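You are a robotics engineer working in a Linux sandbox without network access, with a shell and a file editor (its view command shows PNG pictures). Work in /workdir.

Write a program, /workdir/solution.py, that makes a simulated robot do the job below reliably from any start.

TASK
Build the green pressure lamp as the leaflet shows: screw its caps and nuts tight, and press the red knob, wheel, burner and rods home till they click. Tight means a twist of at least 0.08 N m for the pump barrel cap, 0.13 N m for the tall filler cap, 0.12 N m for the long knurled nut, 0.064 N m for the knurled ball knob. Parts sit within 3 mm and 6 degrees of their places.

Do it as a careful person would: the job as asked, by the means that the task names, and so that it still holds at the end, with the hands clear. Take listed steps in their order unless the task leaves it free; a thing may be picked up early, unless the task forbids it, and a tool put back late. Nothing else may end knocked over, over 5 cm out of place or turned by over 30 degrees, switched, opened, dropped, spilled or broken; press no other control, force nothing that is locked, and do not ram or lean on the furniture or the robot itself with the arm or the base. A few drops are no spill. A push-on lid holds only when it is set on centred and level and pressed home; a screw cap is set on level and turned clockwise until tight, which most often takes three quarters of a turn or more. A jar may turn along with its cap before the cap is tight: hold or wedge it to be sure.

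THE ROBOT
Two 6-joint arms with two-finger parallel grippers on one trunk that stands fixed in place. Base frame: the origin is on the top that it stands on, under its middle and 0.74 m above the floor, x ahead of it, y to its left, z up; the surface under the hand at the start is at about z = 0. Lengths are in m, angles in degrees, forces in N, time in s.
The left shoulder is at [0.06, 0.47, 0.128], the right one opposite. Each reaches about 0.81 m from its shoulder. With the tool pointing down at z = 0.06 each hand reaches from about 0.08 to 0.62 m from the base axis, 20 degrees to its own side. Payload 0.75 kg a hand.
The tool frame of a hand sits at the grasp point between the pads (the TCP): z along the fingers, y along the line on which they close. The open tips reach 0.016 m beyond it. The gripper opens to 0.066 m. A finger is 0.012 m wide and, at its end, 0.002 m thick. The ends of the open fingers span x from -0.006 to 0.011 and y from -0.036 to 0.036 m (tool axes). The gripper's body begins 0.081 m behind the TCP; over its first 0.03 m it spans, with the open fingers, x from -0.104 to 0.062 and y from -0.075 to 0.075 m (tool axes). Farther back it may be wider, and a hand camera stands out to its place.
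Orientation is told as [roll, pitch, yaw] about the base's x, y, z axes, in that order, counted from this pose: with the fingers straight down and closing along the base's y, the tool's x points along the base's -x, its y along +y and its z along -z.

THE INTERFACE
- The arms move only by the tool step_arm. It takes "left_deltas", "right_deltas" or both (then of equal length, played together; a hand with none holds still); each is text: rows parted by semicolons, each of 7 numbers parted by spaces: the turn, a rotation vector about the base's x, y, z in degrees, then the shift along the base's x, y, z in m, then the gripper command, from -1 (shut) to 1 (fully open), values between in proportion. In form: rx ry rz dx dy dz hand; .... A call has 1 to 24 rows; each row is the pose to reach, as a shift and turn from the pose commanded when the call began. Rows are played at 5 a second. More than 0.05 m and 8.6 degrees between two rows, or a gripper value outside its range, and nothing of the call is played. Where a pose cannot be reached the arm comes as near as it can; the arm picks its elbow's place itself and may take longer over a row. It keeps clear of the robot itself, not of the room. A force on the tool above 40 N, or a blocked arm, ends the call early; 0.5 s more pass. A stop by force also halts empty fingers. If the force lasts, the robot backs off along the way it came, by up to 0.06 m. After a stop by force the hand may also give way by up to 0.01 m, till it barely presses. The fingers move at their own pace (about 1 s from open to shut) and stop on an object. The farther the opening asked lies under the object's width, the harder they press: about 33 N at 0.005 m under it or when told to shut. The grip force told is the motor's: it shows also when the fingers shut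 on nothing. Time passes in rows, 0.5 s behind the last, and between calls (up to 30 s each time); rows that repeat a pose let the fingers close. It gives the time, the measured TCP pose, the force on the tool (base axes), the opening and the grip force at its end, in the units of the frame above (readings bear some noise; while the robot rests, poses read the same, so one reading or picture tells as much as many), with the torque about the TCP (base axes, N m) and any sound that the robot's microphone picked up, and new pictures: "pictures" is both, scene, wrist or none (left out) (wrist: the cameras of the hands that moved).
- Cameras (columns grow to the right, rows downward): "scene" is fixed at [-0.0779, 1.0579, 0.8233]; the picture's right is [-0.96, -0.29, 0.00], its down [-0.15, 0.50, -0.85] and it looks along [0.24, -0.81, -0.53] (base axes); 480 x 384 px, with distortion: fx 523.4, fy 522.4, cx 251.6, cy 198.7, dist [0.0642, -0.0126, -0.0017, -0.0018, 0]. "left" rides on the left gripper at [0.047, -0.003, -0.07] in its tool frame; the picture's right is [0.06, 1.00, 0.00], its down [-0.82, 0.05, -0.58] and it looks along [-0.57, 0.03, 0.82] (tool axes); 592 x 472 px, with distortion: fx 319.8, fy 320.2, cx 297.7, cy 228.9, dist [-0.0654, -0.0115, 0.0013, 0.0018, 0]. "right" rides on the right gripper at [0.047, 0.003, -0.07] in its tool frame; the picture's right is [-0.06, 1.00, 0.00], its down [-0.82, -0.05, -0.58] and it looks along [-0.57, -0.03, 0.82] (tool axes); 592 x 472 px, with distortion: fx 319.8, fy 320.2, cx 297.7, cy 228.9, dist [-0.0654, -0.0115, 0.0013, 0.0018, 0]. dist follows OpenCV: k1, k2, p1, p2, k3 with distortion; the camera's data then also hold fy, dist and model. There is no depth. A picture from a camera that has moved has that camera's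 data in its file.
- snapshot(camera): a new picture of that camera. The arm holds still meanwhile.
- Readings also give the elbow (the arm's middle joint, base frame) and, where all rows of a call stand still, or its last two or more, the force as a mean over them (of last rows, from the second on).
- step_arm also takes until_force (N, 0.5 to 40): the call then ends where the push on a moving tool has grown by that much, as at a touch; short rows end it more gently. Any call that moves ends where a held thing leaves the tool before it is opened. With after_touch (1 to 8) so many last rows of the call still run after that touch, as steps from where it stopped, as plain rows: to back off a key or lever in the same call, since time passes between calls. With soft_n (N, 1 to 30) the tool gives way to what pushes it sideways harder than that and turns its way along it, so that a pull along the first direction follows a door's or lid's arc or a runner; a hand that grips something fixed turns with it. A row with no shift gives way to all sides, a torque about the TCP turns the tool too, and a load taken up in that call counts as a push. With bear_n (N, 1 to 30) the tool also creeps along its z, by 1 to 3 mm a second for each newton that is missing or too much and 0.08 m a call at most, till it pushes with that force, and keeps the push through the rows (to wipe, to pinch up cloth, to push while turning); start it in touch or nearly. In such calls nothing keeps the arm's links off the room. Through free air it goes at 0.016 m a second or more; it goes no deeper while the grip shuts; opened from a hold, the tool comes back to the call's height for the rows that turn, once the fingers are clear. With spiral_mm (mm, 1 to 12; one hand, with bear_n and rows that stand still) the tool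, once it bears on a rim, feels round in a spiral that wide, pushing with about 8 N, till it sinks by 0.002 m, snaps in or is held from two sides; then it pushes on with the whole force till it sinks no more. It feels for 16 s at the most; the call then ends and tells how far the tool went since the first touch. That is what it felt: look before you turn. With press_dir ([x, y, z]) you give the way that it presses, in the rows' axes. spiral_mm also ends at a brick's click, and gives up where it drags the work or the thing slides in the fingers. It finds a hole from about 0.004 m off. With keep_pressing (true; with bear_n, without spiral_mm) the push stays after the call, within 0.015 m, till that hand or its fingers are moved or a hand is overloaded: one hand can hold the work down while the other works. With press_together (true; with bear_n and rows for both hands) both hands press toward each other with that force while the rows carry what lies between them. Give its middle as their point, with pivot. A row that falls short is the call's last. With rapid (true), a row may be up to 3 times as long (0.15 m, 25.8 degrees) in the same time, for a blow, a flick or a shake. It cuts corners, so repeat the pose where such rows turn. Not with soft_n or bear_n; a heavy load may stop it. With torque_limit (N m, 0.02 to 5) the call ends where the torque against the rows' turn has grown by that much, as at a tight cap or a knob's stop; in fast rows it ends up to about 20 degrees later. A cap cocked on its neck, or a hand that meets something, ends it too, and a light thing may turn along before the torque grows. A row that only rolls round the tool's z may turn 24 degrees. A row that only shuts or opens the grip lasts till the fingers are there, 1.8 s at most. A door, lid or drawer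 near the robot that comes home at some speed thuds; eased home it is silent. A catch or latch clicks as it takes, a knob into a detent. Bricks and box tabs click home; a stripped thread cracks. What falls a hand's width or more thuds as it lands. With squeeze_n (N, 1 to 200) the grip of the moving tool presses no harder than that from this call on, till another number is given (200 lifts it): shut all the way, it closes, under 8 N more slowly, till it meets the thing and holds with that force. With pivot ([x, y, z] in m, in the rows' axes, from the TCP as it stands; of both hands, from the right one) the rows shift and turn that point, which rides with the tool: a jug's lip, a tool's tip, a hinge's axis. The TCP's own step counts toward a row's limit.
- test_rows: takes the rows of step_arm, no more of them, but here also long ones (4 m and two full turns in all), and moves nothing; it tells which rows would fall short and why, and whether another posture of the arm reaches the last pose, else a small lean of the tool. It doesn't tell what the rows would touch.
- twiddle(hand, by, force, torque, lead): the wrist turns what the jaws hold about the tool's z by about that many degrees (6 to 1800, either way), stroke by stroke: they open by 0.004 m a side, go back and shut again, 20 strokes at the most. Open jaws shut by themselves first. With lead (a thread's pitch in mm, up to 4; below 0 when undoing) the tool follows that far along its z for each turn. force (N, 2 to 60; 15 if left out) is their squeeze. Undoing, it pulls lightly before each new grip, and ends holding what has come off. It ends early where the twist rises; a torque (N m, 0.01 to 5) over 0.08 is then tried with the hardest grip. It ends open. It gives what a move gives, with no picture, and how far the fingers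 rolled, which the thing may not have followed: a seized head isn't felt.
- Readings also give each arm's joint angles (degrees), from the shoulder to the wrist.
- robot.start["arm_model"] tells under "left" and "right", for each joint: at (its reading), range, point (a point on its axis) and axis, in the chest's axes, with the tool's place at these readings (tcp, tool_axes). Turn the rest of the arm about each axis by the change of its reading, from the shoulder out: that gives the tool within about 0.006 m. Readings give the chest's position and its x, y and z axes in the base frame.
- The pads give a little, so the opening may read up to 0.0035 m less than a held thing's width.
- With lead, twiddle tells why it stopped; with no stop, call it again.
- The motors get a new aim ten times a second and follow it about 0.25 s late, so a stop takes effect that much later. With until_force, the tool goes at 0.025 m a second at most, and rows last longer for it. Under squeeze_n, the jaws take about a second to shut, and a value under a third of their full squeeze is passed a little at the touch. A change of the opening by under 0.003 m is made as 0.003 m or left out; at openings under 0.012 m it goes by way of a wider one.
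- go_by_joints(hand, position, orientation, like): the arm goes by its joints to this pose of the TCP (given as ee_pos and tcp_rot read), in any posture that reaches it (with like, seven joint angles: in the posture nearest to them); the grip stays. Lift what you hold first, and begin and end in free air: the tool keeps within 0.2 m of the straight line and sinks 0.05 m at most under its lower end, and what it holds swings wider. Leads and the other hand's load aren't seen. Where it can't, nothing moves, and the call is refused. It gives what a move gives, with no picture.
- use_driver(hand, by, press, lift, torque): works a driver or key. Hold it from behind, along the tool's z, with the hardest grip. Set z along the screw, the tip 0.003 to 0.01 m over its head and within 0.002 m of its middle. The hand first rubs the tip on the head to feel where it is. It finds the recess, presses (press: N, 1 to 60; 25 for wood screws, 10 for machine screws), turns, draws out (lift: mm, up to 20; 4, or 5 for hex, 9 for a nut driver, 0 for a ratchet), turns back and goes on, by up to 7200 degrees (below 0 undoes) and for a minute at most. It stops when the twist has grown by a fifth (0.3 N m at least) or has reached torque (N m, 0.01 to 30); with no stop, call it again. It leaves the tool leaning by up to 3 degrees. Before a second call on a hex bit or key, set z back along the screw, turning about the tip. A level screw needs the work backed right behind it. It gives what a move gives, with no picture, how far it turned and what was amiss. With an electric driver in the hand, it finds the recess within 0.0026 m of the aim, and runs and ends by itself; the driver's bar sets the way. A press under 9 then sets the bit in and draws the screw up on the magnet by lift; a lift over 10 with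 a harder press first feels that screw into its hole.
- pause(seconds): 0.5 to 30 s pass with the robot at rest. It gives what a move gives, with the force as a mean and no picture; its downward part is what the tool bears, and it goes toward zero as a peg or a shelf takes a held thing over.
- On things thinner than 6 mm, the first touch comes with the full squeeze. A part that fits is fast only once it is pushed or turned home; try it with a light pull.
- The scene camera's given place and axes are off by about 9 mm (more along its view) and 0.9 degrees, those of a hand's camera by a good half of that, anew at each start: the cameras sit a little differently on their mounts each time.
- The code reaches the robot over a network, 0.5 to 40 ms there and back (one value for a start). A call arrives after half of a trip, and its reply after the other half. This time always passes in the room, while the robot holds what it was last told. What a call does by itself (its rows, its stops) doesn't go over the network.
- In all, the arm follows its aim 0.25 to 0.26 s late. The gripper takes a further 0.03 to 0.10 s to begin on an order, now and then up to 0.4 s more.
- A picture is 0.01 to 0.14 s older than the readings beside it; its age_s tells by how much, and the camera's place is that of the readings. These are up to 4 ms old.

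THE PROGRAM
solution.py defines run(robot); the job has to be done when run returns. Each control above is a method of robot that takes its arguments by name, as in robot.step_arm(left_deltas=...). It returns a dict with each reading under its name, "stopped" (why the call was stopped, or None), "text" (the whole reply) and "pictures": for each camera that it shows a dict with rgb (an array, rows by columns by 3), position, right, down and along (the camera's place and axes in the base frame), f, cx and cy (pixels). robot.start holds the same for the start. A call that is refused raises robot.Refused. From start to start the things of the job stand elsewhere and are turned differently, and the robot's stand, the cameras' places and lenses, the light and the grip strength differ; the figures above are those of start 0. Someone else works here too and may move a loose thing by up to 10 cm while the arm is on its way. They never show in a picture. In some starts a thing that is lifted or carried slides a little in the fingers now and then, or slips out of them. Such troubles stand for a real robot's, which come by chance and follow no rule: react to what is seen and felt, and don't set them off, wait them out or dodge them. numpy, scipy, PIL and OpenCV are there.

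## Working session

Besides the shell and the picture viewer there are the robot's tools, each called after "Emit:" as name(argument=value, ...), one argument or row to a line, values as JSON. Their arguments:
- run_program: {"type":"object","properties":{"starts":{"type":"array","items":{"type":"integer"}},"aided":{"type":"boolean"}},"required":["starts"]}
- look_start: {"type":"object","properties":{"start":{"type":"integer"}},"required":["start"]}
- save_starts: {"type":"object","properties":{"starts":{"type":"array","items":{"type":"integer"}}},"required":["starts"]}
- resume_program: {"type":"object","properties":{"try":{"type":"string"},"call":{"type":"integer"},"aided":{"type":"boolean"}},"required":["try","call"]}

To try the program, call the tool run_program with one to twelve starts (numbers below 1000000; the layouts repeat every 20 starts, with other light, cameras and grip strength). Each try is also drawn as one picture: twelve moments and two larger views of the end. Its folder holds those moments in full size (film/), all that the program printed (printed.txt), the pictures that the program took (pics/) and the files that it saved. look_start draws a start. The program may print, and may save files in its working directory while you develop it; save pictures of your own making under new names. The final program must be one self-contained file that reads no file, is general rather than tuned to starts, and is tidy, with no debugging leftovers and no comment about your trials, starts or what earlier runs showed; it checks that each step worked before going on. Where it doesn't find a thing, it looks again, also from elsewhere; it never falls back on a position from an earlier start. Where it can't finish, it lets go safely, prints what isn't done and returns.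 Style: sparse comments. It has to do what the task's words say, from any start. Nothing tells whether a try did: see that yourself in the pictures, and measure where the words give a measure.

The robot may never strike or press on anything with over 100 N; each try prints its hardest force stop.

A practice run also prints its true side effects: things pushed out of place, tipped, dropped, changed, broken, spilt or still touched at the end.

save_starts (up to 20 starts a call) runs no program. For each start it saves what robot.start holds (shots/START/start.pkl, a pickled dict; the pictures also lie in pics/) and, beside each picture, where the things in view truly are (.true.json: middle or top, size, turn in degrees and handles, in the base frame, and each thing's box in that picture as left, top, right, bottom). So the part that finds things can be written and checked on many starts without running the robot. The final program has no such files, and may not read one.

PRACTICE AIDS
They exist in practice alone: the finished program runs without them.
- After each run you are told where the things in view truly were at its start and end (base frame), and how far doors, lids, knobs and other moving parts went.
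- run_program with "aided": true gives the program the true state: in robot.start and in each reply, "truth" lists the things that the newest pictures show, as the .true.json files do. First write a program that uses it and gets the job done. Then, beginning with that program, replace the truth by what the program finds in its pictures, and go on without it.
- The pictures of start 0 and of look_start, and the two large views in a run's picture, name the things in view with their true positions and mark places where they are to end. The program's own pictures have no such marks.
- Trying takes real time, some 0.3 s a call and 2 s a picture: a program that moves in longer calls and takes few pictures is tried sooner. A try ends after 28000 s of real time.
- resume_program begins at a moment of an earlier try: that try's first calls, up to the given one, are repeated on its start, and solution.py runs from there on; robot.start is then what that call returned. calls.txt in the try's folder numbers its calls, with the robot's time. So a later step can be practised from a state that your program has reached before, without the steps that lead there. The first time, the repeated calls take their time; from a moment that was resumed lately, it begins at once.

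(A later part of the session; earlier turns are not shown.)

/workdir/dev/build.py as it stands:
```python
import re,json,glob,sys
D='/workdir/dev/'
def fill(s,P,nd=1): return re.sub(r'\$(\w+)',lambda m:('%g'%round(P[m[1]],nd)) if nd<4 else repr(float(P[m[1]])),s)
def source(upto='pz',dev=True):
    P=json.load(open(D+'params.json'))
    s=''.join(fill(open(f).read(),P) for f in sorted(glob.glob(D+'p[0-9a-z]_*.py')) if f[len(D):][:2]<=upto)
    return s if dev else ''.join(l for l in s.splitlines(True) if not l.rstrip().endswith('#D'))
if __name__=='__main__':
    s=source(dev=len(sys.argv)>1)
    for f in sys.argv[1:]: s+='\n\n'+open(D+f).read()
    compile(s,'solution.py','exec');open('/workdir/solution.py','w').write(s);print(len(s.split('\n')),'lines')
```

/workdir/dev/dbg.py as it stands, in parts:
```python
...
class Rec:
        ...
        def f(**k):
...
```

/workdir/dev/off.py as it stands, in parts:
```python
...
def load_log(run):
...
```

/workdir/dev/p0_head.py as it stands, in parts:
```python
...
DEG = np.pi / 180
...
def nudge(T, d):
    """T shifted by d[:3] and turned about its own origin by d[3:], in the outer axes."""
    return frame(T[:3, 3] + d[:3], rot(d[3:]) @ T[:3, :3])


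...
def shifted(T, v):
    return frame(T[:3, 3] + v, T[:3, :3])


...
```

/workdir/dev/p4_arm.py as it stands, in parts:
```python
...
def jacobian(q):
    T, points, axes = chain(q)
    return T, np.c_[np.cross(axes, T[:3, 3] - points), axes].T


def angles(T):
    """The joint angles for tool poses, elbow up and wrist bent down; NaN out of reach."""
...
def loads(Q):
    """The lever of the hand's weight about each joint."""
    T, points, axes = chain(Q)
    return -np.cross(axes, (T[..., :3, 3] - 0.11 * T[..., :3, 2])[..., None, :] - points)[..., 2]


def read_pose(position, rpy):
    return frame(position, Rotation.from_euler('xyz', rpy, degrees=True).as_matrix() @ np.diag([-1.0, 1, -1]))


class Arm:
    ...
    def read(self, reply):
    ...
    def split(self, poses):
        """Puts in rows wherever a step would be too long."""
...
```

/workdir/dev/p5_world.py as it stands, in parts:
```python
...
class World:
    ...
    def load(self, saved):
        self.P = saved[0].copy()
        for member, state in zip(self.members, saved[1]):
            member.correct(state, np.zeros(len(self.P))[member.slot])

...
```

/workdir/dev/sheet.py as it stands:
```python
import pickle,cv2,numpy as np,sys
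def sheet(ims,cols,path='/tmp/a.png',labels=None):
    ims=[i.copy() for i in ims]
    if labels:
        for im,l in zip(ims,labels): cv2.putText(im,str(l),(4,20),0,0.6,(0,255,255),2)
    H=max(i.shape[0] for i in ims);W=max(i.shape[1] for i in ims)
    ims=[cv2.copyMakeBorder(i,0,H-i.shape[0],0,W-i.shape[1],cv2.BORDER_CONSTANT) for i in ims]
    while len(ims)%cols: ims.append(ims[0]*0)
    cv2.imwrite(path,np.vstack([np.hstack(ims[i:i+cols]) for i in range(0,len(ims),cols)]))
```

```bash
cd /workdir/dev; cat > /tmp/jl.py <<'E'
import sys
sys.path.insert(0,'/workdir/dev')
import os
keep=open('/tmp/a.png','rb').read() if os.path.exists('/tmp/a.png') else None
from off import *
if keep: open('/tmp/a.png','wb').write(keep)
run,side,a,b=sys.argv[1:5]
d,calls,fits=load_log(run)
for n in range(int(a),int(b)+1):
    name,k,r=calls[n]
    if name=='snapshot' : continue
    rows=k.get(side+'_deltas')
    if name=='step_arm' and rows is None: continue
    last=np.array(rows.split(';')[-1].split(),float) if rows else None
    print(n,'%.1f'%r['clock'],name[:4],len(rows.split(';')) if rows else '', None if last is None else '%s %s %.2f'%(last[:3].round(1),(last[3:6]*1000).round(1),last[6]),'->',(np.array(r[side+'_ee_pos'])*1000).round(1),np.array(r[side+'_joint angles'])[[0,1,3,4,5,6]],np.array(r[side+'_force']),'op %.1f'%(r[side+'_opening']*1000),(r['stopped'] or '')[:30])
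E
python /tmp/jl.py 016_start57 right 1004 1040
```

```text
1004 993.1 step 1 [ 0. -0. -0.] [ 0.3 -0.1 -3.4] -0.19 -> [276.4 -22.5 161.6] [ 65.   27.8  63.   -2.1  87.9 -28.9] [2.  4.8 2.7] op 26.7 
1005 993.8 step 1 [ 0.1  0.3 -0. ] [-1.1  0.3 -0.7] -0.19 -> [276.  -23.  160.1] [ 65.   27.8  63.3  -2.1  87.8 -28.9] [2.5 6.4 3. ] op 26.7 
1006 994.6 step 1 [-0.2 -0.7 -0.4] [ 0.   0.9 12.8] -0.19 -> [275.6 -24.3 164.4] [ 65.   27.8  62.5  -2.1  89.  -28.9] [-2.4 -5.3 -4.3] op 26.7 
1007 995.5 step 1 [0. 0. 0.] [0. 0. 0.] -1.00 -> [276.6 -24.4 164.7] [ 65.1  27.8  62.4  -2.4  89.1 -28.7] [-0.5 -4.8 -1. ] op 19.5 
1008 997.6 step 8 [   5.5    3.2 -104.8] [0. 0. 0.] -1.00 -> [273.7 -23.  165.9] [65.1 28.1 61.7 -1.6 89.8 75.7] [-3.9 -6.2 -5. ] op 18.6 
1009 998.4 step 1 [-0.4  0.7  0.4] [-2.4 -0.2  5.8] -1.00 -> [273.5 -23.7 170.8] [65.1 28.4 60.3 -1.7 91.4 75.9] [ -3.4 -10.5 -13.7] op 18.6 
1010 999.3 step 1 [0. 0. 0.] [0. 0. 0.] -0.19 -> [272.  -23.2 173.7] [65.1 28.4 59.8 -1.2 92.  75.9] [-2.  -5.8 -3.6] op 26.6 
1013 1001.4 step 5 [ -4.2  -2.4 104.9] [0. 0. 0.] -0.19 -> [274.1 -22.4 174. ] [ 65.2  28.4  59.7  -2.   91.5 -28.4] [3.7 7.9 3.1] op 26.6 
1014 1003.1 step 6 [-0.4 -0.7  0.7] [  2.3  -1.  -14.9] -0.19 -> [276.2 -23.3 160.4] [ 65.3  28.4  62.4  -2.7  88.9 -29. ] [3.  6.9 2.5] op 26.6 
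1015 1003.9 step 1 [0.4 0.2 0. ] [-0.8  1.5  0. ] -0.19 -> [276.4 -22.  158.4] [ 65.3  28.3  62.7  -2.6  88.2 -29.2] [3.7 7.6 1.7] op 26.6 
1016 1004.8 step 1 [-0.2 -0.6 -0.6] [1.4 0.7 7.5] -0.19 -> [275.9 -23.4 162.5] [ 65.3  28.3  62.   -2.7  89.3 -29.2] [-1.4 -5.7 -3.7] op 26.6 
1017 1005.8 step 1 [0. 0. 0.] [0. 0. 0.] -1.00 -> [276.2 -23.5 164.2] [ 65.4  28.4  61.6  -3.   89.7 -29.1] [-3.2 -9.7 -5.9] op 19.9 
1018 1007.9 step 8 [   6.2    2.2 -104.8] [0. 0. 0.] -1.00 -> [275.2 -22.5 164.3] [65.3 28.7 61.1 -2.3 90.2 75.3] [-3.6 -9.3 -5.1] op 20.0 
1019 1008.7 step 1 [-0.5  0.5  0.4] [-1.3 -0.7  5.8] -1.00 -> [274.9 -23.4 168.2] [65.2 28.9 60.  -2.3 91.6 75.6] [ -5.  -11.2 -13.9] op 20.2 
1020 1009.6 step 1 [0. 0. 0.] [0. 0. 0.] -0.19 -> [274.9 -22.8 170.4] [65.2 28.9 59.5 -2.2 91.9 75.6] [ 0.2 -0.7 -0.8] op 26.0 
1023 1011.7 step 5 [ -5.1  -1.3 104.9] [0. 0. 0.] -0.19 -> [275.6 -22.6 172.2] [ 65.3  28.9  59.2  -2.6  92.  -28.7] [0.3 1.9 0.7] op 26.0 
1024 1013.2 step 5 [-0.3 -0.3  0.7] [  1.1  -0.7 -13.7] -0.19 -> [276.1 -22.  161.4] [ 65.4  28.9  61.3  -3.   89.8 -29.6] [2.9 5.8 3.2] op 26.0 
1025 1014.0 step 1 [ 0.  -0.1 -1. ] [ 0.4 -0.1 -1.3] -0.19 -> [276.2 -22.4 156.7] [ 65.5  28.9  62.2  -3.1  88.9 -29.1] [3.5 7.8 2. ] op 26.0 
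1026 1014.7 step 1 [ 2.  -1.   0.1] [-0.2 -0.8 12.4] -0.19 -> [276.6 -22.5 161. ] [ 65.5  28.1  62.8  -3.2  88.2 -29.1] [ 5.6 12.2  3.3] op 26.0 
1027 1015.5 step 1 [-1.2  0.2 -0.1] [ 0.2  1.7 -0.7] -0.19 -> [275.8 -24.  166.8] [ 65.5  27.9  62.   -3.3  89.4 -29.1] [-2.4 -6.6 -3.9] op 26.0 
1028 1016.4 step 1 [0. 0. 0.] [0. 0. 0.] -1.00 -> [276.4 -24.5 168.8] [ 65.5  27.9  61.6  -3.6  89.9 -29.1] [-2.7 -9.2 -3.6] op 18.9 
1029 1018.6 step 8 [   7.3    2.2 -104.7] [0. 0. 0.] -1.00 -> [273.9 -22.5 168.6] [65.6 28.1 61.2 -2.8 90.1 75.4] [-2.  -3.6 -0.4] op 18.6 
1030 1019.3 step 1 [-0.2  0.5  0.6] [-2.8 -0.2  7.6] -1.00 -> [274.1 -23.6 172.2] [65.5 28.4 60.  -2.8 91.6 75.6] [ -3.4 -11.1 -14.1] op 18.6 
1031 1020.2 step 1 [0. 0. 0.] [0. 0. 0.] -0.19 -> [273.5 -22.8 174.5] [65.6 28.4 59.5 -2.7 91.9 75.6] [-1.6 -3.3 -3.4] op 26.6 
1034 1022.4 step 5 [ -6.3  -1.8 104.8] [0. 0. 0.] -0.19 -> [274.  -21.5 176.5] [ 65.7  28.4  59.2  -3.   91.8 -28.5] [3.1 8.7 2.6] op 26.6 
1035 1024.4 step 7 [-0.6 -0.5  0.1] [  1.9  -1.7 -17.6] -0.19 -> [275.8 -23.5 159.6] [ 65.8  28.4  62.5  -3.9  88.9 -29. ] [3.6 7.1 2.6] op 26.6 
1036 1025.1 step 1 [ 0.8  0.7 -0.4] [ 0.5  1.2 -0.1] -0.19 -> [275.3 -22.3 159.3] [ 65.6  28.4  62.6  -3.1  88.6 -29.1] [2.4 6.1 2.6] op 26.6 
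1037 1025.9 step 1 [ 0.1 -0.1 -0.1] [0.7 0.2 0. ] -0.19 -> [275.2 -22.3 159.3] [ 65.6  28.4  62.6  -3.1  88.5 -29.1] [1.7 4.5 2.9] op 26.6 
1038 1026.6 step 1 [-0.4 -0.3 -0.1] [-1.6  0.8  8.4] -0.19 -> [274.9 -23.7 162.1] [ 65.6  28.4  62.   -3.1  89.6 -29.1] [-1.7 -4.9 -4. ] op 26.6 
1039 1027.6 step 1 [0. 0. 0.] [0. 0. 0.] -1.00 -> [276.2 -24.2 163. ] [ 65.6  28.4  61.9  -3.6  89.7 -28.9] [-1.6 -7.  -4.2] op 18.8 
1040 1029.7 step 8 [   6.7    1.5 -104.8] [0. 0. 0.] -1.00 -> [273.6 -21.5 164.1] [65.6 28.9 60.8 -2.8 90.4 75.3] [0.2 0.3 0.4] op 18.6 
```

```bash
cd /workdir/dev; sed -n 80,120p off.py; cat > /tmp/v.py <<'E'
from off import *
import pickle
data={}
for s in (55,56,57,58,59,60,61,62,63,64,66,69):
    d,calls,fits=load_log('016_start%d'%s)
    st=calls[0][2]
    for side in('left','right'):
        sh=np.array(st['arm_model'][side]['point'][1])+np.round(st['chest position'],3)
        sg=np.array([-1,1,1,-1,1,-1]) if side=='left' else np.ones(6)
        cmd=None;rows=[];qp=None
        for n in sorted(calls)[1:]:
            name,k,r=calls[n]
            if name=='snapshot': continue
            T=shifted(read_pose(r[side+'_ee_pos'],r[side+'_tcp_rot']),-sh)
            mine=False
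            if name=='go_by_joints' and k['hand']==side:
                cmd=shifted(read_pose(k['position'],k['orientation']),-sh);mine=True
            elif name=='step_arm' and side+'_deltas' in k:
                mine=True
                if r['stopped'] or 'out of reach' in r['text']: cmd=None
                elif cmd is not None:
                    l=np.array(k[side+'_deltas'].split(';')[-1].split(),float)
                    cmd=nudge(cmd,np.r_[l[3:6],l[:3]*DEG])
            q=angles(T)
            if mine and cmd is not None and qp is not None:
                _,J=jacobian(q)
                tau=J.T@np.r_[r[side+'_force'],r[side+'_moment']]
                rows.append(np.r_[n,q,angles(cmd)-q,tau,loads(q),q-qp,r[side+'_opening']])
            qp=q
        data[s,side]=np.array(rows)
    ck=sorted(glob.glob(d+'/ck_*.pkl'),key=lambda f:float(f.split('ck_')[1][:-4]))[-1]
    c=pickle.load(open(ck,'rb'))
    for side in('left','right'): print(s,side,len(data[s,side]),' | '.join(' '.join('%.2f'%x for x in row) for row in c['arms'][side]['friction'][[0,1,2,4]]/DEG))
pickle.dump(data,open('/tmp/lead.pkl','wb'))
E
OMP_NUM_THREADS=1 PYTHONPATH=$PYTHONPATH:. python /tmp/v.py
```

```text
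    d,calls,fits=load_log(run)
    rb=Fake(calls[0][2]);w=World(rb);a=getattr(w,side);cmd=None;D=[]
    for n in range(1,n1+1):
        name,k,r=calls[n]
        if name=='snapshot': continue
        if name=='go_by_joints' and k['hand']==side: cmd=shifted(read_pose(k['position'],k['orientation']),-a.shoulder)
        elif k.get(side+'_deltas') and cmd is not None:
            R=np.array(k[side+'_deltas'].split(';')[-1].split(),float);cmd=nudge(cmd,np.r_[R[3:6],R[:3]*DEG])
        else: continue
        a.read(r)
        if cmd is not None and n>=n0:
            T,J=jacobian(a.q);D.append(np.r_[n,(angles(cmd)-a.q)/DEG,J.T@np.r_[a.force,a.moment],a.force,a.reading[2,3]*1e3,a.q/DEG,r[side+'_grip_force']])
    return np.array(D)
def snaps(run,a,b,side=None):
    d,calls,fits=load_log(run)
    return [n for n in calls if a<=n<=b and calls[n][0]=='snapshot' and (side is None or calls[n][1]['camera'][0]==side)]
55 left 232 0.01 0.00 0.13 0.00 | -0.06 -2.67 0.19 1.85 | -0.40 -0.09 0.60 0.09 | -0.01 0.11 0.27 0.01
55 right 456 -0.01 0.00 0.19 0.00 | 0.03 -2.96 0.29 2.03 | -0.31 -0.03 0.60 -0.02 | 0.02 -0.01 0.31 0.01
56 left 444 0.03 0.00 0.18 0.00 | 0.16 -2.84 0.21 1.68 | -0.38 0.12 0.47 -0.01 | -0.04 -1.29 0.27 -0.02
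56 right 1578 -0.03 0.00 0.17 0.00 | 0.13 -3.04 0.29 1.67 | -0.30 -0.16 0.39 0.11 | -0.02 -1.74 0.25 0.06
57 left 269 -0.02 0.00 0.14 0.00 | 0.07 -3.04 0.31 1.82 | -0.22 -0.00 0.44 -0.07 | -0.09 -0.46 0.23 -0.00
57 right 718 -0.03 0.00 0.18 0.00 | 0.40 -3.79 0.26 1.80 | -0.18 -0.29 0.46 -0.02 | -0.04 -0.08 0.21 -0.02
58 left 449 -0.07 0.00 0.20 0.00 | 0.11 -3.02 0.27 1.75 | -0.32 -0.08 0.49 0.04 | -0.10 1.06 0.24 0.05
58 right 1363 0.10 0.00 0.13 0.00 | 0.06 -2.85 0.40 1.64 | -0.47 0.01 0.56 0.14 | 0.01 -1.62 0.27 0.06
59 left 433 -0.03 0.00 0.14 0.00 | -0.06 -2.76 0.25 1.87 | -0.34 -0.09 0.55 -0.02 | -0.04 -0.25 0.24 -0.03
59 right 1294 0.04 0.00 0.17 0.00 | 0.09 -3.00 0.29 1.63 | -0.19 -0.16 0.54 0.03 | -0.18 -1.85 0.26 0.06
60 left 471 -0.03 0.00 0.19 0.00 | 0.01 -3.29 0.37 1.68 | -0.25 -0.67 0.43 -0.26 | 0.13 -0.12 0.22 0.01
60 right 1305 -0.01 0.00 0.18 0.00 | 0.15 -2.88 0.30 1.45 | -0.47 -0.06 0.51 0.14 | 0.04 -1.37 0.27 0.02
61 left 433 -0.03 0.00 0.14 0.00 | 0.16 -3.12 0.33 1.41 | -0.27 -0.09 0.42 -0.04 | -0.06 -0.58 0.19 0.01
61 right 1971 0.05 0.00 0.19 0.00 | 0.14 -3.29 0.29 1.77 | -0.24 0.02 0.44 -0.07 | -0.13 -1.53 0.25 -0.09
62 left 301 -0.01 0.00 0.18 0.00 | 0.32 -3.29 0.22 1.98 | -0.44 -0.19 0.59 0.03 | -0.08 0.17 0.25 0.00
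62 right 752 -0.02 0.00 0.16 0.00 | 0.32 -3.58 0.27 1.57 | -0.36 0.26 0.48 0.02 | -0.08 -1.09 0.28 0.03
63 left 297 0.05 0.00 0.20 0.00 | 0.01 -2.89 0.35 1.58 | -0.30 -0.18 0.50 -0.02 | 0.01 -0.90 0.19 0.03
63 right 620 -0.01 0.00 0.18 0.00 | 0.08 -2.83 0.32 1.79 | -0.36 -0.11 0.48 0.04 | -0.05 -1.08 0.24 0.04
64 left 265 0.10 0.00 0.26 0.00 | -0.28 -3.53 0.26 1.39 | -0.16 -0.09 0.49 0.02 | 0.17 1.97 0.27 -0.09
64 right 1403 -0.03 0.00 0.19 0.00 | -0.05 -2.72 0.10 2.03 | -0.17 -0.58 0.50 -0.04 | -0.05 -0.41 0.28 -0.01
66 left 447 -0.04 0.00 0.14 0.00 | 0.10 -3.10 0.30 1.89 | -0.34 0.02 0.49 -0.03 | -0.03 -1.46 0.26 0.05
66 right 1337 0.05 0.00 0.18 0.00 | 0.16 -3.14 0.30 1.74 | -0.36 -0.22 0.51 -0.01 | -0.01 -0.79 0.17 -0.08
69 left 590 0.01 0.00 0.16 0.00 | 0.11 -2.97 0.28 1.87 | -0.34 -0.15 0.51 0.11 | -0.01 -0.33 0.22 0.01
69 right 1139 0.10 0.00 0.19 0.00 | -0.05 -3.19 0.11 2.40 | -0.35 -1.13 0.66 -0.23 | 0.23 0.43 0.22 0.06
```

```bash
cd /workdir/dev; cat > /tmp/v.py <<'E'
import pickle,numpy as np
np.set_printoptions(precision=2,suppress=True,linewidth=220)
DEG=np.pi/180
data=pickle.load(open('/tmp/lead.pkl','rb'))
def rob(A,y):
    w=np.ones(len(y))
    for _ in range(6):
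        c=np.linalg.lstsq(A*w[:,None],y*w,rcond=None)[0];r=y-A@c;s=1.48*np.median(abs(r));w=1/np.sqrt(1+(r/(2*s))**2)
    return c,s
for j in range(6):
    print('J',j+1)
    for key,D in data.items():
        if key[0] not in(55,57,62,69,64): continue
        q,lead,tau,g,dq=D[:,1:7],D[:,7:13]/DEG,D[:,13:19],D[:,19:25],D[:,25:31]
        ok=np.isfinite(lead).all(1)
        A=np.c_[np.ones(len(D)),g[:,j],-tau[:,j]][ok]
        c,s=rob(A,lead[ok,j])
        c2,s2=rob(np.c_[A[:,:2],lead[ok,j]],-tau[ok,j])
        print(' ',key,'a %.2f b %.2f K %.0f / %.0f'%(c[0],c[1],1/(c[2]*DEG),c2[2]/DEG),'res %.2f'%s,'mid at g=%.2f: %.2f'%(np.median(g[:,j]),c[0]+c[1]*np.median(g[:,j])),'tau sd %.2f'%tau[:,j].std())
E
python /tmp/v.py
```

```text
J 1
  (55, 'left') a -0.06 b 0.00 K 680 / 58 res 0.10 mid at g=0.00: -0.06 tau sd 0.46
  (55, 'right') a 0.00 b 0.00 K 793 / 26 res 0.14 mid at g=0.00: 0.00 tau sd 0.47
  (57, 'left') a -0.01 b 0.00 K 955 / 41 res 0.09 mid at g=0.00: -0.01 tau sd 0.47
  (57, 'right') a -0.06 b 0.00 K 516 / 35 res 0.15 mid at g=0.00: -0.06 tau sd 0.37
  (62, 'left') a -0.03 b 0.00 K 399 / 67 res 0.16 mid at g=0.00: -0.03 tau sd 0.54
  (62, 'right') a 0.00 b 0.00 K 953 / 34 res 0.12 mid at g=0.00: 0.00 tau sd 0.54
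  (64, 'left') a 0.14 b 0.00 K 1654 / 6 res 0.30 mid at g=0.00: 0.14 tau sd 0.61
  (64, 'right') a -0.00 b 0.00 K 684 / 36 res 0.13 mid at g=0.00: -0.00 tau sd 0.40
  (69, 'left') a 0.00 b 0.00 K 1904 / 28 res 0.12 mid at g=0.00: 0.00 tau sd 0.57
  (69, 'right') a 0.12 b 0.00 K -5246 / 2 res 0.18 mid at g=0.00: 0.12 tau sd 0.41
J 2
  (55, 'left') a 1.37 b -5.65 K 345 / 28 res 0.60 mid at g=0.51: -1.52 tau sd 1.26
  (55, 'right') a 0.89 b -4.84 K 224 / 25 res 1.04 mid at g=0.45: -1.31 tau sd 1.80
  (57, 'left') a 0.94 b -4.98 K 186 / 27 res 0.91 mid at g=0.51: -1.59 tau sd 1.39
  (57, 'right') a 1.21 b -5.27 K 339 / 23 res 0.70 mid at g=0.46: -1.20 tau sd 1.90
  (62, 'left') a 1.34 b -5.50 K 231 / 28 res 0.83 mid at g=0.51: -1.45 tau sd 1.43
  (62, 'right') a 1.07 b -4.73 K 272 / 31 res 0.70 mid at g=0.47: -1.16 tau sd 1.70
  (64, 'left') a -1.05 b -1.73 K 279 / 32 res 0.72 mid at g=0.51: -1.92 tau sd 1.67
  (64, 'right') a 0.46 b -3.85 K 246 / 28 res 0.74 mid at g=0.44: -1.24 tau sd 1.45
  (69, 'left') a 1.64 b -6.97 K 205 / 22 res 0.95 mid at g=0.48: -1.70 tau sd 1.35
  (69, 'right') a 0.35 b -3.93 K 556 / 9 res 0.67 mid at g=0.46: -1.47 tau sd 1.74
J 3
  (55, 'left') a 0.53 b -2.91 K 361 / 154 res 0.32 mid at g=0.30: -0.34 tau sd 1.77
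  (55, 'right') a 0.50 b -2.44 K 342 / 174 res 0.28 mid at g=0.30: -0.23 tau sd 2.07
  (57, 'left') a 0.83 b -3.47 K 357 / 173 res 0.30 mid at g=0.30: -0.21 tau sd 1.74
  (57, 'right') a -0.08 b 1.30 K 5090 / 23 res 0.72 mid at g=0.30: 0.31 tau sd 2.18
  (62, 'left') a 0.51 b -2.91 K 327 / 138 res 0.41 mid at g=0.30: -0.36 tau sd 1.89
  (62, 'right') a 0.19 b -1.33 K 357 / 197 res 0.28 mid at g=0.31: -0.22 tau sd 2.05
  (64, 'left') a 0.10 b -0.51 K 358 / 145 res 0.40 mid at g=0.33: -0.07 tau sd 2.07
  (64, 'right') a 0.28 b -1.57 K 502 / 136 res 0.29 mid at g=0.31: -0.21 tau sd 1.77
  (69, 'left') a 0.27 b -1.97 K 293 / 172 res 0.28 mid at g=0.32: -0.36 tau sd 1.92
  (69, 'right') a 1.82 b -8.23 K 453 / 115 res 0.42 mid at g=0.30: -0.66 tau sd 2.13
J 4
  (55, 'left') a -0.02 b -6.02 K 261 / 12 res 0.18 mid at g=-0.01: 0.01 tau sd 0.20
  (55, 'right') a 0.01 b -5.71 K -1850 / -2 res 0.19 mid at g=-0.00: 0.02 tau sd 0.21
  (57, 'left') a -0.08 b -5.07 K -997 / -1 res 0.16 mid at g=-0.00: -0.07 tau sd 0.18
  (57, 'right') a 0.09 b -6.09 K 547 / 2 res 0.24 mid at g=-0.00: 0.11 tau sd 0.19
  (62, 'left') a 0.03 b -6.19 K 280 / 4 res 0.29 mid at g=-0.00: 0.05 tau sd 0.22
  (62, 'right') a 0.02 b -6.42 K 385 / 4 res 0.18 mid at g=-0.00: 0.03 tau sd 0.24
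  (64, 'left') a 0.06 b -2.91 K 319 / 4 res 0.32 mid at g=0.03: -0.02 tau sd 0.28
  (64, 'right') a -0.07 b -7.97 K 339 / 6 res 0.16 mid at g=-0.01: 0.00 tau sd 0.20
  (69, 'left') a 0.01 b -5.53 K 1623 / 1 res 0.19 mid at g=0.01: -0.04 tau sd 0.24
  (69, 'right') a -0.02 b -7.47 K 306 / 3 res 0.22 mid at g=0.00: -0.03 tau sd 0.19
J 5
  (55, 'left') a -0.04 b -1.94 K -898 / -41 res 0.30 mid at g=0.01: -0.05 tau sd 1.08
  (55, 'right') a -0.13 b 0.49 K -621 / -59 res 0.28 mid at g=0.00: -0.13 tau sd 1.12
  (57, 'left') a -0.18 b -2.16 K 78757 / 12 res 0.28 mid at g=0.01: -0.20 tau sd 1.14
  (57, 'right') a -0.57 b 8.17 K 608 / 8 res 0.77 mid at g=0.00: -0.56 tau sd 1.08
  (62, 'left') a -0.02 b -6.99 K -2105 / -13 res 0.35 mid at g=0.01: -0.08 tau sd 1.21
  (62, 'right') a -0.15 b -2.27 K -1361 / -26 res 0.30 mid at g=0.01: -0.16 tau sd 1.13
  (64, 'left') a 0.59 b -6.90 K 17662 / -3 res 0.55 mid at g=0.04: 0.34 tau sd 1.25
  (64, 'right') a -0.06 b -4.74 K -3605 / -10 res 0.26 mid at g=0.02: -0.14 tau sd 0.99
  (69, 'left') a -0.09 b -1.98 K -1033 / -36 res 0.26 mid at g=0.02: -0.13 tau sd 1.27
  (69, 'right') a 0.21 b 4.91 K -1031 / -15 res 0.46 mid at g=0.01: 0.24 tau sd 1.18
J 6
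  (55, 'left') a -0.04 b -0.00 K 17 / 2 res 0.23 mid at g=0.00: -0.04 tau sd 0.03
  (55, 'right') a -0.05 b -0.00 K 25 / 1 res 0.26 mid at g=-0.00: -0.05 tau sd 0.03
  (57, 'left') a -0.07 b 0.00 K 16 / 2 res 0.25 mid at g=0.00: -0.07 tau sd 0.05
  (57, 'right') a -0.14 b 0.00 K 15 / 1 res 0.32 mid at g=0.00: -0.14 tau sd 0.04
  (62, 'left') a 0.06 b -0.00 K 31 / 1 res 0.28 mid at g=0.00: 0.06 tau sd 0.03
  (62, 'right') a -0.02 b 0.00 K 14 / 1 res 0.26 mid at g=-0.00: -0.02 tau sd 0.04
  (64, 'left') a 0.55 b -0.00 K 43 / 0 res 0.43 mid at g=0.00: 0.55 tau sd 0.03
  (64, 'right') a -0.01 b 0.00 K 16 / 2 res 0.24 mid at g=0.00: -0.01 tau sd 0.04
  (69, 'left') a 0.02 b 0.00 K 25 / 1 res 0.25 mid at g=-0.00: 0.02 tau sd 0.03
  (69, 'right') a -0.71 b 0.00 K 19 / 1 res 0.94 mid at g=0.00: -0.71 tau sd 0.06
```

```bash
cd /workdir/dev; cat > /tmp/v.py <<'E'
import pickle,numpy as np,re
np.set_printoptions(precision=2,suppress=True,linewidth=220)
DEG=np.pi/180
data=pickle.load(open('/tmp/lead.pkl','rb'))
for key in [(57,'right'),(69,'right'),(64,'left'),(62,'right'),(60,'left')]:
    D=data[key];print(key)
    ev=[(int(l.split('/')[0]),l.split('>>')[1].strip()[:150]) for l in open('/workdir/runs/016_start%d/out.txt'%key[0]) if '>>' in l and ('stopped' in l or 'go_by' in l or 'reach' in l or 'short' in l) ]
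    q,lead,tau,g,dq=D[:,1:7],D[:,7:13]/DEG,D[:,13:19],D[:,19:25],D[:,25:31]
    res=lead-np.c_[0*g[:,0],-2.8*g[:,1],0*g[:,0]-.33,-5*g[:,3],-.1+0*g[:,0],0*g[:,0]]
    ch=np.array_split(np.arange(len(D)),max(len(D)//70,5))
    items=[(int(D[c[0],0]),'..%d  '%D[c[-1],0]+str(np.nanmedian(res[c],0))) for c in ch]
    for n,t in sorted(items+[e for e in ev if 'torque grew' not in e[1]]): print('  ',n,t)
E
python /tmp/v.py
```

```text
(57, 'right')
   5 ..119  [-0.04  0.72  0.32  0.04 -0.02  0.01]
   122 ..210  [-0.02  0.09  0.03  0.01  0.08  0.01]
   211 ..317  [-0.02  0.14  0.29 -0.01  0.06 -0.05]
   318 ..425  [-0.04  0.83  0.38  0.03 -0.04 -0.08]
   426 ..779  [ 0.05  0.61  0.37 -0.07  0.02 -0.05]
   782 ..905  [-0.07  0.86  0.52  0.18 -0.28 -0.32]
   908 ..998  [-0.09  0.82  1.4   0.34 -1.09 -0.99]
   999 ..1086  [-0.11 -0.18  1.69  0.33 -1.64 -0.29]
   1089 ..1209  [-0.14 -0.27  1.83  0.3  -1.75 -0.17]
   1211 ..1370  [-0.03 -0.53  0.46  0.05 -0.03 -0.02]
(69, 'right')
   5 ..119  [-0.01  0.84  0.19  0.01  0.01 -0.03]
   120 ..208  [ 0.05  0.03  0.03 -0.04  0.01 -0.05]
   209 ..318  [-0.01  0.07  0.22  0.01 -0.02 -0.11]
   319 ..427  [-0.01  0.37  0.39  0.04 -0.15 -0.06]
   428 ..781  [-0.03  0.97  0.31  0.01 -0.   -0.04]
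   783 ..1041  [ 0.1   0.25 -0.33 -0.04  0.49 -0.86]
   886 step_arm stopped in row 8 (left hand): the held thing left the tool; the commanded pose is now the measured one stopped in row 8 (left hand): the held
   1042 ..1122  [ 0.07  0.26 -0.54 -0.01  0.66 -0.91]
   1125 ..1214  [ 0.06  0.01 -0.15 -0.07  0.48 -0.43]
   1217 ..1362  [ 0.04 -0.6  -0.32 -0.13  0.58 -1.17]
   1363 ..1653  [ 0.15 -0.41 -0.78 -0.18  0.68 -1.29]
   1654 ..1839  [ 0.27 -0.68 -0.39 -0.18  0.56 -1.26]
   1723 step_arm stopped in row 7 (left hand): the held thing left the tool; the commanded pose is now the measured one stopped in row 7 (left hand): the held
   1840 ..1936  [ 0.35 -1.72 -0.18 -0.15  0.63 -1.21]
   1938 ..2022  [ 0.32 -0.2  -0.62  0.18  0.64 -1.53]
   2023 ..2107  [ 0.3  -0.17 -0.75  0.1   0.8  -1.57]
   2108 ..2786  [ 0.15 -0.23 -0.42  0.05  0.56 -0.88]
   2733 step_arm stopped in row 1 (right hand): the held thing left the tool; the commanded pose is now the measured one stopped in row 1 (right hand): the he
   2787 ..2870  [ 0.09 -0.18 -0.25  0.06  0.02  0.41]
(64, 'left')
   2 ..704  [ 0.09  0.58  0.38 -0.02  0.01  0.22]
   705 ..1209  [ 0.13 -0.09  0.09  0.1   0.59  0.6 ]
   1212 ..1427  [ 0.04 -0.44  0.41  0.13  0.64  0.75]
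   1428 ..1535  [ 0.13 -0.45  0.57  0.11  0.36  0.73]
   1536 ..2670  [ 0.09 -0.44  0.49  0.34  0.65  0.39]
   2150 step_arm stopped in row 5 (right hand): the held thing left the tool; the commanded pose is now the measured one stopped in row 5 (right hand): the he
   2231 step_arm stopped in row 5 (right hand): the held thing left the tool; the commanded pose is now the measured one stopped in row 5 (right hand): the he
(62, 'right')
   5 ..123  [-0.02  0.83  0.39  0.02 -0.12 -0.01]
   124 ..235  [-0.01  0.13  0.02  0.05  0.03 -0.01]
   238 ..341  [ 0.04  0.85  0.32  0.   -0.19 -0.05]
   342 ..444  [-0.04  0.78  0.42  0.02 -0.18  0.05]
   445 ..866  [-0.06  0.76  0.3   0.2  -0.32 -0.08]
   714 step_arm stopped in row 7 (left hand): the held thing left the tool; the commanded pose is now the measured one stopped in row 7 (left hand): the held
   715 step_arm stopped in row 1 (left hand): the held thing left the tool; the commanded pose is now the measured one stopped in row 1 (left hand): the held
   842 step_arm stopped in row 7 (right hand): the held thing left the tool; the commanded pose is now the measured one stopped in row 7 (right hand): the he
   867 ..972  [ 0.08  0.87  0.42  0.07 -0.07 -0.05]
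   973 ..1066  [ 0.01  0.03  0.05  0.04 -0.   -0.01]
   1067 ..1169  [ 0.03  0.06 -0.01  0.05  0.02  0.22]
   1170 ..1321  [ 0.02 -0.58  0.45 -0.04 -0.   -0.07]
   1322 ..1463  [-0.04 -0.48  0.01 -0.06  0.01 -0.08]
(60, 'left')
   2 ..556  [ 0.02 -0.07  0.31 -0.07 -0.06  0.19]
   557 ..682  [-0.   -0.85  0.34 -0.05 -0.17  0.04]
   683 ..1221  [-0.02 -0.14  0.27  0.06  0.01 -0.  ]
   1222 ..1756  [-0.23 -0.21 -0.16  0.59  0.42 -0.32]
   1757 ..1920  [-0.2  -0.36  0.18  0.49  0.38 -0.16]
   1923 ..3025  [-0.1  -0.74 -0.65  0.09  0.71 -0.06]
   2290 step_arm stopped in row 4 (right hand): the held thing left the tool; the commanded pose is now the measured one stopped in row 4 (right hand): the he
   2855 step_arm stopped in row 11 (right hand): the held thing left the tool; the commanded pose is now the measured one stopped in row 11 (right hand): the 
```

```bash
cd /workdir/dev; cat > /tmp/v.py <<'E'
import pickle,numpy as np,re
np.set_printoptions(precision=2,suppress=True,linewidth=220)
DEG=np.pi/180
data=pickle.load(open('/tmp/lead.pkl','rb'))
for key,a,b in [((57,'right'),780,925),((69,'right'),780,1010),((64,'left'),0,100)]:
    D=data[key];print(key)
    q,lead,tau,g,dq=D[:,1:7],D[:,7:13]/DEG,D[:,13:19],D[:,19:25],D[:,25:31]
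    res=lead-np.c_[0*g[:,0],-2.8*g[:,1],0*g[:,0]-.33,-5*g[:,3],-.1+0*g[:,0],0*g[:,0]]
    for i in np.flatnonzero((D[:,0]>=a)&(D[:,0]<=b)):
        if np.abs(dq[i]).max()>4*DEG: print('  ',int(D[i,0]),res[i],(q[i]/DEG).round(),np.sign(dq[i]).astype(int))
E
python /tmp/v.py; cat runs 2>/dev/null; grep -h ">>" /workdir/runs/016_start*/out.txt | sed 's/^[0-9/]* *>> //; s/head pan, tilt: \[[^]]*\]//; s/[0-9.-]\+/N/g' | cut -c1-260 | sort | uniq -c | sort -rn | head -30
```

```text
(57, 'right')
   811 [-0.22 -0.93 -0.73  0.13  0.48  0.31] [ 58.   9.  80.  13.  71. -40.] [-1 -1 -1 -1  1  1]
   814 [ 0.08  0.7   0.59  0.11  0.02 -0.19] [  33.   -3.  132.   22.   75. -142.] [-1 -1  1  1  1 -1]
   824 [ 0.21  1.04  0.38  0.34 -0.08 -0.25] [  26.   -7.  150.   40.   58. -137.] [-1  1  1  1 -1 -1]
   839 [-0.36 -0.51  0.57  0.37 -0.01 -0.29] [  26.  -10.  148.   38.   63. -133.] [-1 -1  1  1 -1  1]
   841 [ 0.07  0.9   0.62  0.39 -0.02 -0.57] [  26.   -7.  149.   40.   58. -137.] [ 1  1  1  1 -1 -1]
   856 [ 0.43 -0.75  0.49 -0.06 -0.04  0.84] [ 31. -13. 145.  30.  61.  13.] [ 1 -1  1  1 -1  1]
   857 [-0.11 -0.53  0.61  0.25 -0.01 -0.35] [ 33. -15. 148.  30.  58.  59.] [ 1 -1  1  1 -1  1]
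   859 [-0.46  1.08  0.3   0.22  0.17 -0.48] [ 31. -11. 150.  34.  53.  53.] [-1  1  1  1 -1 -1]
   872 [ 0.06  0.42  0.17  0.45 -1.28 -1.16] [ 30. -15. 148.  32.  60.  57.] [-1 -1 -1 -1  1  1]
   873 [-0.42  2.23  0.01  0.35 -0.96 -1.73] [ 28. -11. 140.  27.  69. -89.] [-1  1 -1 -1  1 -1]
   874 [-0.19  2.14 -0.04 -0.02 -0.78 -1.52] [  27.  -10.  138.   26.   72. -134.] [-1  1 -1 -1  1 -1]
   880 [ 0.    0.99  1.18  0.97 -1.67 -1.46] [  34.  -18.  148.   30.   59. -119.] [ 1 -1  1  1 -1  1]
   882 [-0.    3.01  0.91  1.23 -1.79 -2.13] [  34.  -14.  150.   32.   53. -121.] [ 1  1  1  1 -1 -1]
   891 [-0.13  0.96 -0.01  0.48 -0.9  -1.17] [  35.  -17.  148.   29.   58. -117.] [ 1 -1 -1 -1  1  1]
   894 [ 0.12  0.93  0.98  0.77 -1.35 -1.13] [38.  7. 95. 51. 80. 41.] [ 1  1 -1  1  1  1]
   895 [ 0.16  1.23  0.42  0.28 -0.93 -0.97] [43. 17. 82. 60. 80. 88.] [ 1  1 -1  1 -1  1]
(69, 'right')
   781 [ 0.43  1.02  0.27 -0.3  -0.04  0.03] [  26.   -0.  118.   17.   71. -116.] [ 1  1  1 -1 -1 -1]
   792 [ 0.19 -0.83 -0.68 -0.21  0.61  0.04] [  26.   -3.  114.   17.   77. -114.] [ 1 -1 -1 -1  1  1]
   795 [-0.04  1.3  -0.94  0.33  0.39 -0.52] [ 61.  15.  74.   6.  74. -23.] [ 1  1 -1 -1 -1  1]
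   817 [-0.07 -1.05 -0.63 -0.21  0.36  0.26] [ 60.  15.  67.   6.  82. -23.] [-1 -1 -1 -1  1  1]
   820 [-0.06 -0.44  0.44  0.79 -0.21 -0.8 ] [ 56. -21. 153.  69.  31. -13.] [-1 -1  1  1 -1  1]
   824 [-0.13  1.14 -0.6  -0.13  0.35 -0.07] [ 37.  28.  77.  60.  75. 141.] [-1  1 -1 -1  1  1]
   867 [-0.13 -1.12  0.56  0.36 -0.07 -1.11] [35. 16. 91. 62. 76. -8.] [-1 -1  1  1  1 -1]
   868 [-0.04 -1.01  0.45  0.03  0.16 -0.87] [ 35.  13.  98.  64.  74. -64.] [ 1 -1  1  1 -1 -1]
   900 [ 0.47 -1.55  0.09 -1.21  0.24  0.26] [ 70.   3. 110.  21.  36.  13.] [ 1 -1  1 -1 -1  1]
   902 [-0.13  0.21  0.37  0.07  0.53 -0.93] [ 38.   3. 112.  70.  57. -61.] [-1  1  1  1  1 -1]
   997 [ 0.39  0.88 -1.1  -0.26  0.74 -0.79] [ 64.  32.  52.  -2. 100. -28.] [ 1  1 -1 -1  1  1]
(64, 'left')
   7 [-0.1  -0.94  0.6   0.09  0.28 -0.25] [-59.   3.  87.   1.  83. -28.] [ 1 -1  1  1  1 -1]
   9 [-0.07 -0.6   0.54 -0.2  -0.33  0.41] [-24. -13. 109. -17.  72.  55.] [ 1 -1  1 -1 -1  1]
   11 [-0.34  0.94 -0.87  0.23  0.22 -0.52] [-68.  13.  80. -16.  67. -21.] [-1  1 -1  1 -1 -1]
   29 [ 0.18  0.9  -0.17 -0.31 -0.47  0.46] [-42.  22.  78. -51.  54. 116.] [ 1  1 -1 -1 -1  1]
   77 [ 0.1   0.96 -0.23 -0.17  0.23  0.03] [-39.  45.  55. -67.  73.  57.] [ 1  1 -1 -1  1 -1]
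   2090 step_arm None 
     60 step_arm None heard: snap
     27 step_arm stopped in row N (right hand): the torque grew by the amount asked; the commanded pose is now the measured one stopped in row N (right hand): the torque grew by the amount asked; the commanded pose is now the measured one
     10 step_arm stopped in row N (left hand): the torque grew by the amount asked; the commanded pose is now the measured one stopped in row N (left hand): the torque grew by the amount asked; the commanded pose is now the measured one
      8 go_by_joints None 
      7 step_arm None |heard: snap
      6 step_arm stopped in row N (right hand): the held thing left the tool; the commanded pose is now the measured one stopped in row N (right hand): the held thing left the tool; the commanded pose is now the measured one
      6 step_arm stopped in row N (left hand): the held thing left the tool; the commanded pose is now the measured one stopped in row N (left hand): the held thing left the tool; the commanded pose is now the measured one
      5 pause None 
      4 step_arm stopped in row N (right hand): the torque grew by the amount asked; the commanded pose is now the measured one |stopped in row N (right hand): the torque grew by the amount asked; the commanded pose is now the measured one
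      3 step_arm None heard: pop
      1 step_arm stopped in row N (right hand): the torque grew by the amount asked; the commanded pose is now the measured one heard: pop|stopped in row N (right hand): the torque grew by the amount asked; the commanded pose is now the measured one
      1 step_arm stopped in row N (right hand): the held thing left the tool; the commanded pose is now the measured one |stopped in row N (right hand): the held thing left the tool; the commanded pose is now the measured one
      1 step_arm stopped in row N (left hand): the torque grew by the amount asked; the commanded pose is now the measured one |stopped in row N (left hand): the torque grew by the amount asked; the commanded pose is now the measured one
      1 step_arm None |heard: thud
      1 step_arm None |heard: pop
      1 step_arm None heard: thud, thud
      1 step_arm None heard: thud
```

```bash
cd /workdir/dev; python /tmp/jl.py 016_start57 right 856 874; R=016 /tmp/seg 57 nut | awk -F/ '$1>=856 && $1<=875' | grep -v " fit" | cut -c1-170; echo; python /tmp/jl.py 016_start69 right 817 870;  python /tmp/jl.py 016_start64 left 1 12
```

```text
856 849.7 step 24 [ -56.    39.2 -130.3] [-19.9   6.1 -14.7] -0.13 -> [ 171.1 -301.5   53.9] [ 31.2 -13.2 145.5  29.9  60.6  13. ] [ 5.6  1.4 -1.1] op 29.0 
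857 851.8 step 8 [-13.8  12.4 -40.7] [-5.2  0.7 -4.7] -0.13 -> [ 165.4 -300.    50.1] [ 32.8 -14.7 147.6  30.6  57.6  58.9] [ 6.   2.7 -1.7] op 29.0 
859 852.9 step 2 [ 0.5  1.9 -0.1] [ -0.8  -3.1 -24.3] -0.13 -> [ 164.3 -302.    29.7] [ 31.2 -10.6 149.8  34.   53.4  52.7] [1.4 1.5 2.8] op 29.0 
861 853.9 step 2 [-0.3  0.4 -0.3] [ 0.2 -0.1 -5.2] -0.13 -> [ 165.5 -302.3   23.9] [ 31.   -9.2 150.   34.5  52.3  52. ] [0.5 0.9 3.4] op 29.0 
862 854.6 step 1 [0.2 0.1 0. ] [-0.8  0.4 -0. ] -0.13 -> [ 165.  -302.2   23. ] [ 30.9  -8.7 150.   34.8  52.3  51.5] [-0.7  0.9  2.5] op 29.0 
863 855.4 step 1 [ 0.1  0.  -0.1] [-0.4  0.1 -3.2] -0.13 -> [ 165.1 -301.6   21.3] [ 30.9  -8.1 150.1  35.3  51.8  51. ] [1.3 0.4 3.4] op 29.0 
864 856.1 step 1 [ 0.  -0.1  0.1] [-0.5 -0.5 -2.4] -0.13 -> [ 164.3 -302.1   18.8] [ 30.9  -7.7 150.3  35.6  51.4  50.4] [0.8 1.4 3. ] op 29.0 
865 856.9 step 1 [ 0.  -0.1  0. ] [ 0.2 -0.  -2.3] -0.13 -> [ 164.4 -302.    17.6] [ 30.9  -7.4 150.4  35.7  51.1  50.1] [1.2 0.2 3.6] op 29.0 
866 857.6 step 1 [ 0.  -0.1 -0. ] [ 0.1 -0.1 -2.3] -0.13 -> [ 164.3 -302.1   17.5] [ 30.9  -7.4 150.4  35.7  51.1  50.1] [0.3 0.7 4. ] op 29.0 
867 858.4 step 1 [ 0.  -0.2 -0. ] [ 0.2 -0.  -2.3] -0.13 -> [ 164.1 -302.2   17.4] [ 30.9  -7.4 150.4  35.7  51.1  50.1] [-0.2  0.2  4.9] op 29.0 
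868 859.1 step 1 [ 0.  -0.2 -0. ] [ 0.4  0.  -2.3] -0.13 -> [ 164.  -302.2   17.2] [ 30.9  -7.4 150.5  35.8  51.1  49.9] [-0.2 -0.2  7.2] op 28.8 
869 860.0 step 1 [-0.  -0.2 -0.1] [ 0.5  0.  -2.3] -0.13 -> [ 164.2 -301.7   17. ] [ 30.7  -7.4 150.6  36.2  50.8  49. ] [ 0.6 -6.7 24.3] op 27.7 
871 861.5 step 1 [ 0.8 -0.2  0.6] [ 2.5  2.7 13.3] -0.13 -> [ 160.7 -303.7   19.7] [ 30.5  -7.8 150.6  35.7  52.4  50. ] [-0.8  0.9 -6.3] op 29.0 
872 862.5 step 2 [ 0.2 -0.1 -0.3] [ 1.2  0.9 34.8] -0.13 -> [ 163.2 -302.4   53.9] [ 30.5 -14.8 147.7  32.2  60.1  56.8] [-0.2  0.4 -5.3] op 29.0 
873 867.9 step 24 [ 53.5 -43.5 130. ] [19.  -5.5 14.1] 1.00 -> [ 182.8 -306.2   73.3] [ 28.3 -11.3 139.8  27.4  69.4 -88.7] [-5.4 -1.6 -0.5] op 65.9 
874 870.0 step 8 [ 18.4 -10.5  39.7] [ 6.4 -2.2  3.5] 1.00 -> [ 189.8 -307.8   76.7] [  27.4   -9.6  137.6   26.4   71.8 -133.8] [-4.5 -3.  -0.4] op 65.9 
860/853      creep [ 0.38  0.08 -5.38  0.02  0.51 -0.31] [-0.07  1.39  0.16  0.54 -0.97 -0.59] [-1.  1.  1.  1. -1. -1.] [1.4 1.5 2.8]
861/854      creep [-0.82  0.41  0.    0.31  0.21  0.13] [ 0.    0.    0.13  0.33  0.   -0.35] [-1.  1.  1.  1. -1. -1.] [0.5 0.9 3.4]
862/855      creep [-0.3   0.25 -3.38  0.19 -0.11 -0.04] [ 0.    0.68  0.3   0.59 -0.8  -0.78] [-1.  1.  1.  1. -1. -1.] [-0.7  0.9  2.5]
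863/855      creep [-0.49 -0.42 -2.5   0.07 -0.21  0.15] [ 0.    0.4   0.28  0.27 -0.57 -0.62] [-1.  1.  1.  1. -1. -1.] [1.3 0.4 3.4]
864/856      creep [ 0.3   0.06 -2.5   0.07 -0.28  0.05] [ 0.    0.48  0.18  0.33 -0.65 -0.59] [-1.  1.  1.  1. -1. -1.] [0.8 1.4 3. ]
865/857      creep [ 0.21  0.02 -2.5   0.07 -0.25 -0.02] [ 0.    0.46  0.2   0.35 -0.66 -0.54] [-1.  1.  1.  1. -1. -1.] [1.2 0.2 3.6]
866/858      creep [ 0.31  0.12 -2.5   0.1  -0.3   0.02] [ 0.    0.47  0.19  0.37 -0.67 -0.6 ] [-1.  1.  1.  1. -1. -1.] [0.3 0.7 4. ]
867/858      creep [ 0.5   0.21 -2.5   0.11 -0.32  0.01] [ 0.    0.49  0.16  0.38 -0.69 -0.61] [-1.  1.  1.  1. -1. -1.] [-0.2  0.2  4.9]
868/859      creep [ 0.64  0.23 -2.5   0.04 -0.3  -0.07] [ 0.    0.5   0.14  0.36 -0.7  -0.51] [-1.  1.  1.  1. -1. -1.] [-0.2 -0.2  7.2]
869/860 TROUBLE the fingers do not get round the nut 
875/870   inspect nut [0.67 0.61] [100. 110.] [0.44 0.3 ] best 0.67 lead 0.14 (-165.5 -252.7 9.2|96.1 -37.8 106.4)

817 803.4 step 6 [ 1.3 -0.8 -1. ] [ -0.7 -13.1  72.2] -0.65 -> [282.7 -39.  251.7] [ 60.3  14.8  67.5   5.8  82.2 -22.9] [-0.4 -0.8 -4.4] op 11.7 
820 807.7 step 15 [ 21.9  46.4 -57.7] [-148.4 -146.  -184.7] 1.00 -> [ 131.8 -190.2   86.8] [ 56.2 -21.3 153.2  68.9  31.  -13.2] [ 3.5  5.8 -0.6] op 66.0 
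824 819.3 step 24 [-31.4 110.2 -83.2] [235.3 158.1  94.1] 1.00 -> [366.3 -31.9 178.2] [ 37.   27.9  77.4  59.6  74.5 140.8] [-7.9 -5.4 -0.9] op 66.0 
825 820.0 step 1 [-0.9  1.7 -0.9] [ 3.6 -0.2 -0.4] 1.00 -> [370.1 -32.3 177.5] [ 36.7  28.6  76.2  59.3  75.1 143.2] [-8.8 -5.3 -2.1] op 66.0 
867 865.3 step 24 [  59.8 -114.2   76.5] [-45.9 -43.9  43.4] 1.00 -> [328.7 -73.2 210.3] [34.9 16.2 90.9 62.2 75.9 -8.5] [7.5 5.4 1.1] op 66.0 
868 867.6 step 9 [ 20.7 -40.3  25. ] [-18.5 -10.2  -9.9] 1.00 -> [310.6 -83.5 202.7] [ 35.1  12.8  98.1  64.1  73.7 -64. ] [6.6 5.3 0.4] op 66.0 
1 4.0 step 17 [ -9.9 -16.8 -59.4] [-110.2 -396.     4.9] 1.00 -> [285.3  76.5 251.7] [60.2  6.8 78.8  0.  77.   0.4] [-4.4  7.6 -5.3] op 66.0 
2 4.8 go_b  None -> [285.3  76.3 251.9] [60.2  6.8 78.7  0.  77.   0.3] [ 0.6 -0.6  0. ] op 66.0 
5 8.9 go_b  None -> [285.2  76.3 252. ] [60.2  6.8 78.7  0.  77.   0.3] [-0.3 -0.6 -0.2] op 66.0 
7 11.1 step 7 [ 5.5  9.6 28.3] [-16.3  57.2 -23. ] 1.00 -> [271.4 130.4 227.6] [58.7  2.8 87.  -1.1 82.8 27.6] [ 3.7 -7.1  3.2] op 66.0 
9 14.2 step 12 [ -8.9 -10.6 -44.4] [ 65.5 147.2 -18.5] 1.00 -> [335.9 282.5 213.7] [ 24.4 -13.1 109.5  17.3  72.2 -54.8] [ 4.9 -2.4  2.6] op 66.0 
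11 17.7 step 14 [-3.9 23.4 27.6] [-136.  -292.3   -3.1] 1.00 -> [199.2  -6.7 208. ] [67.9 13.4 79.7 15.8 67.4 20.6] [-3.8  8.7 -3.3] op 66.0 
```

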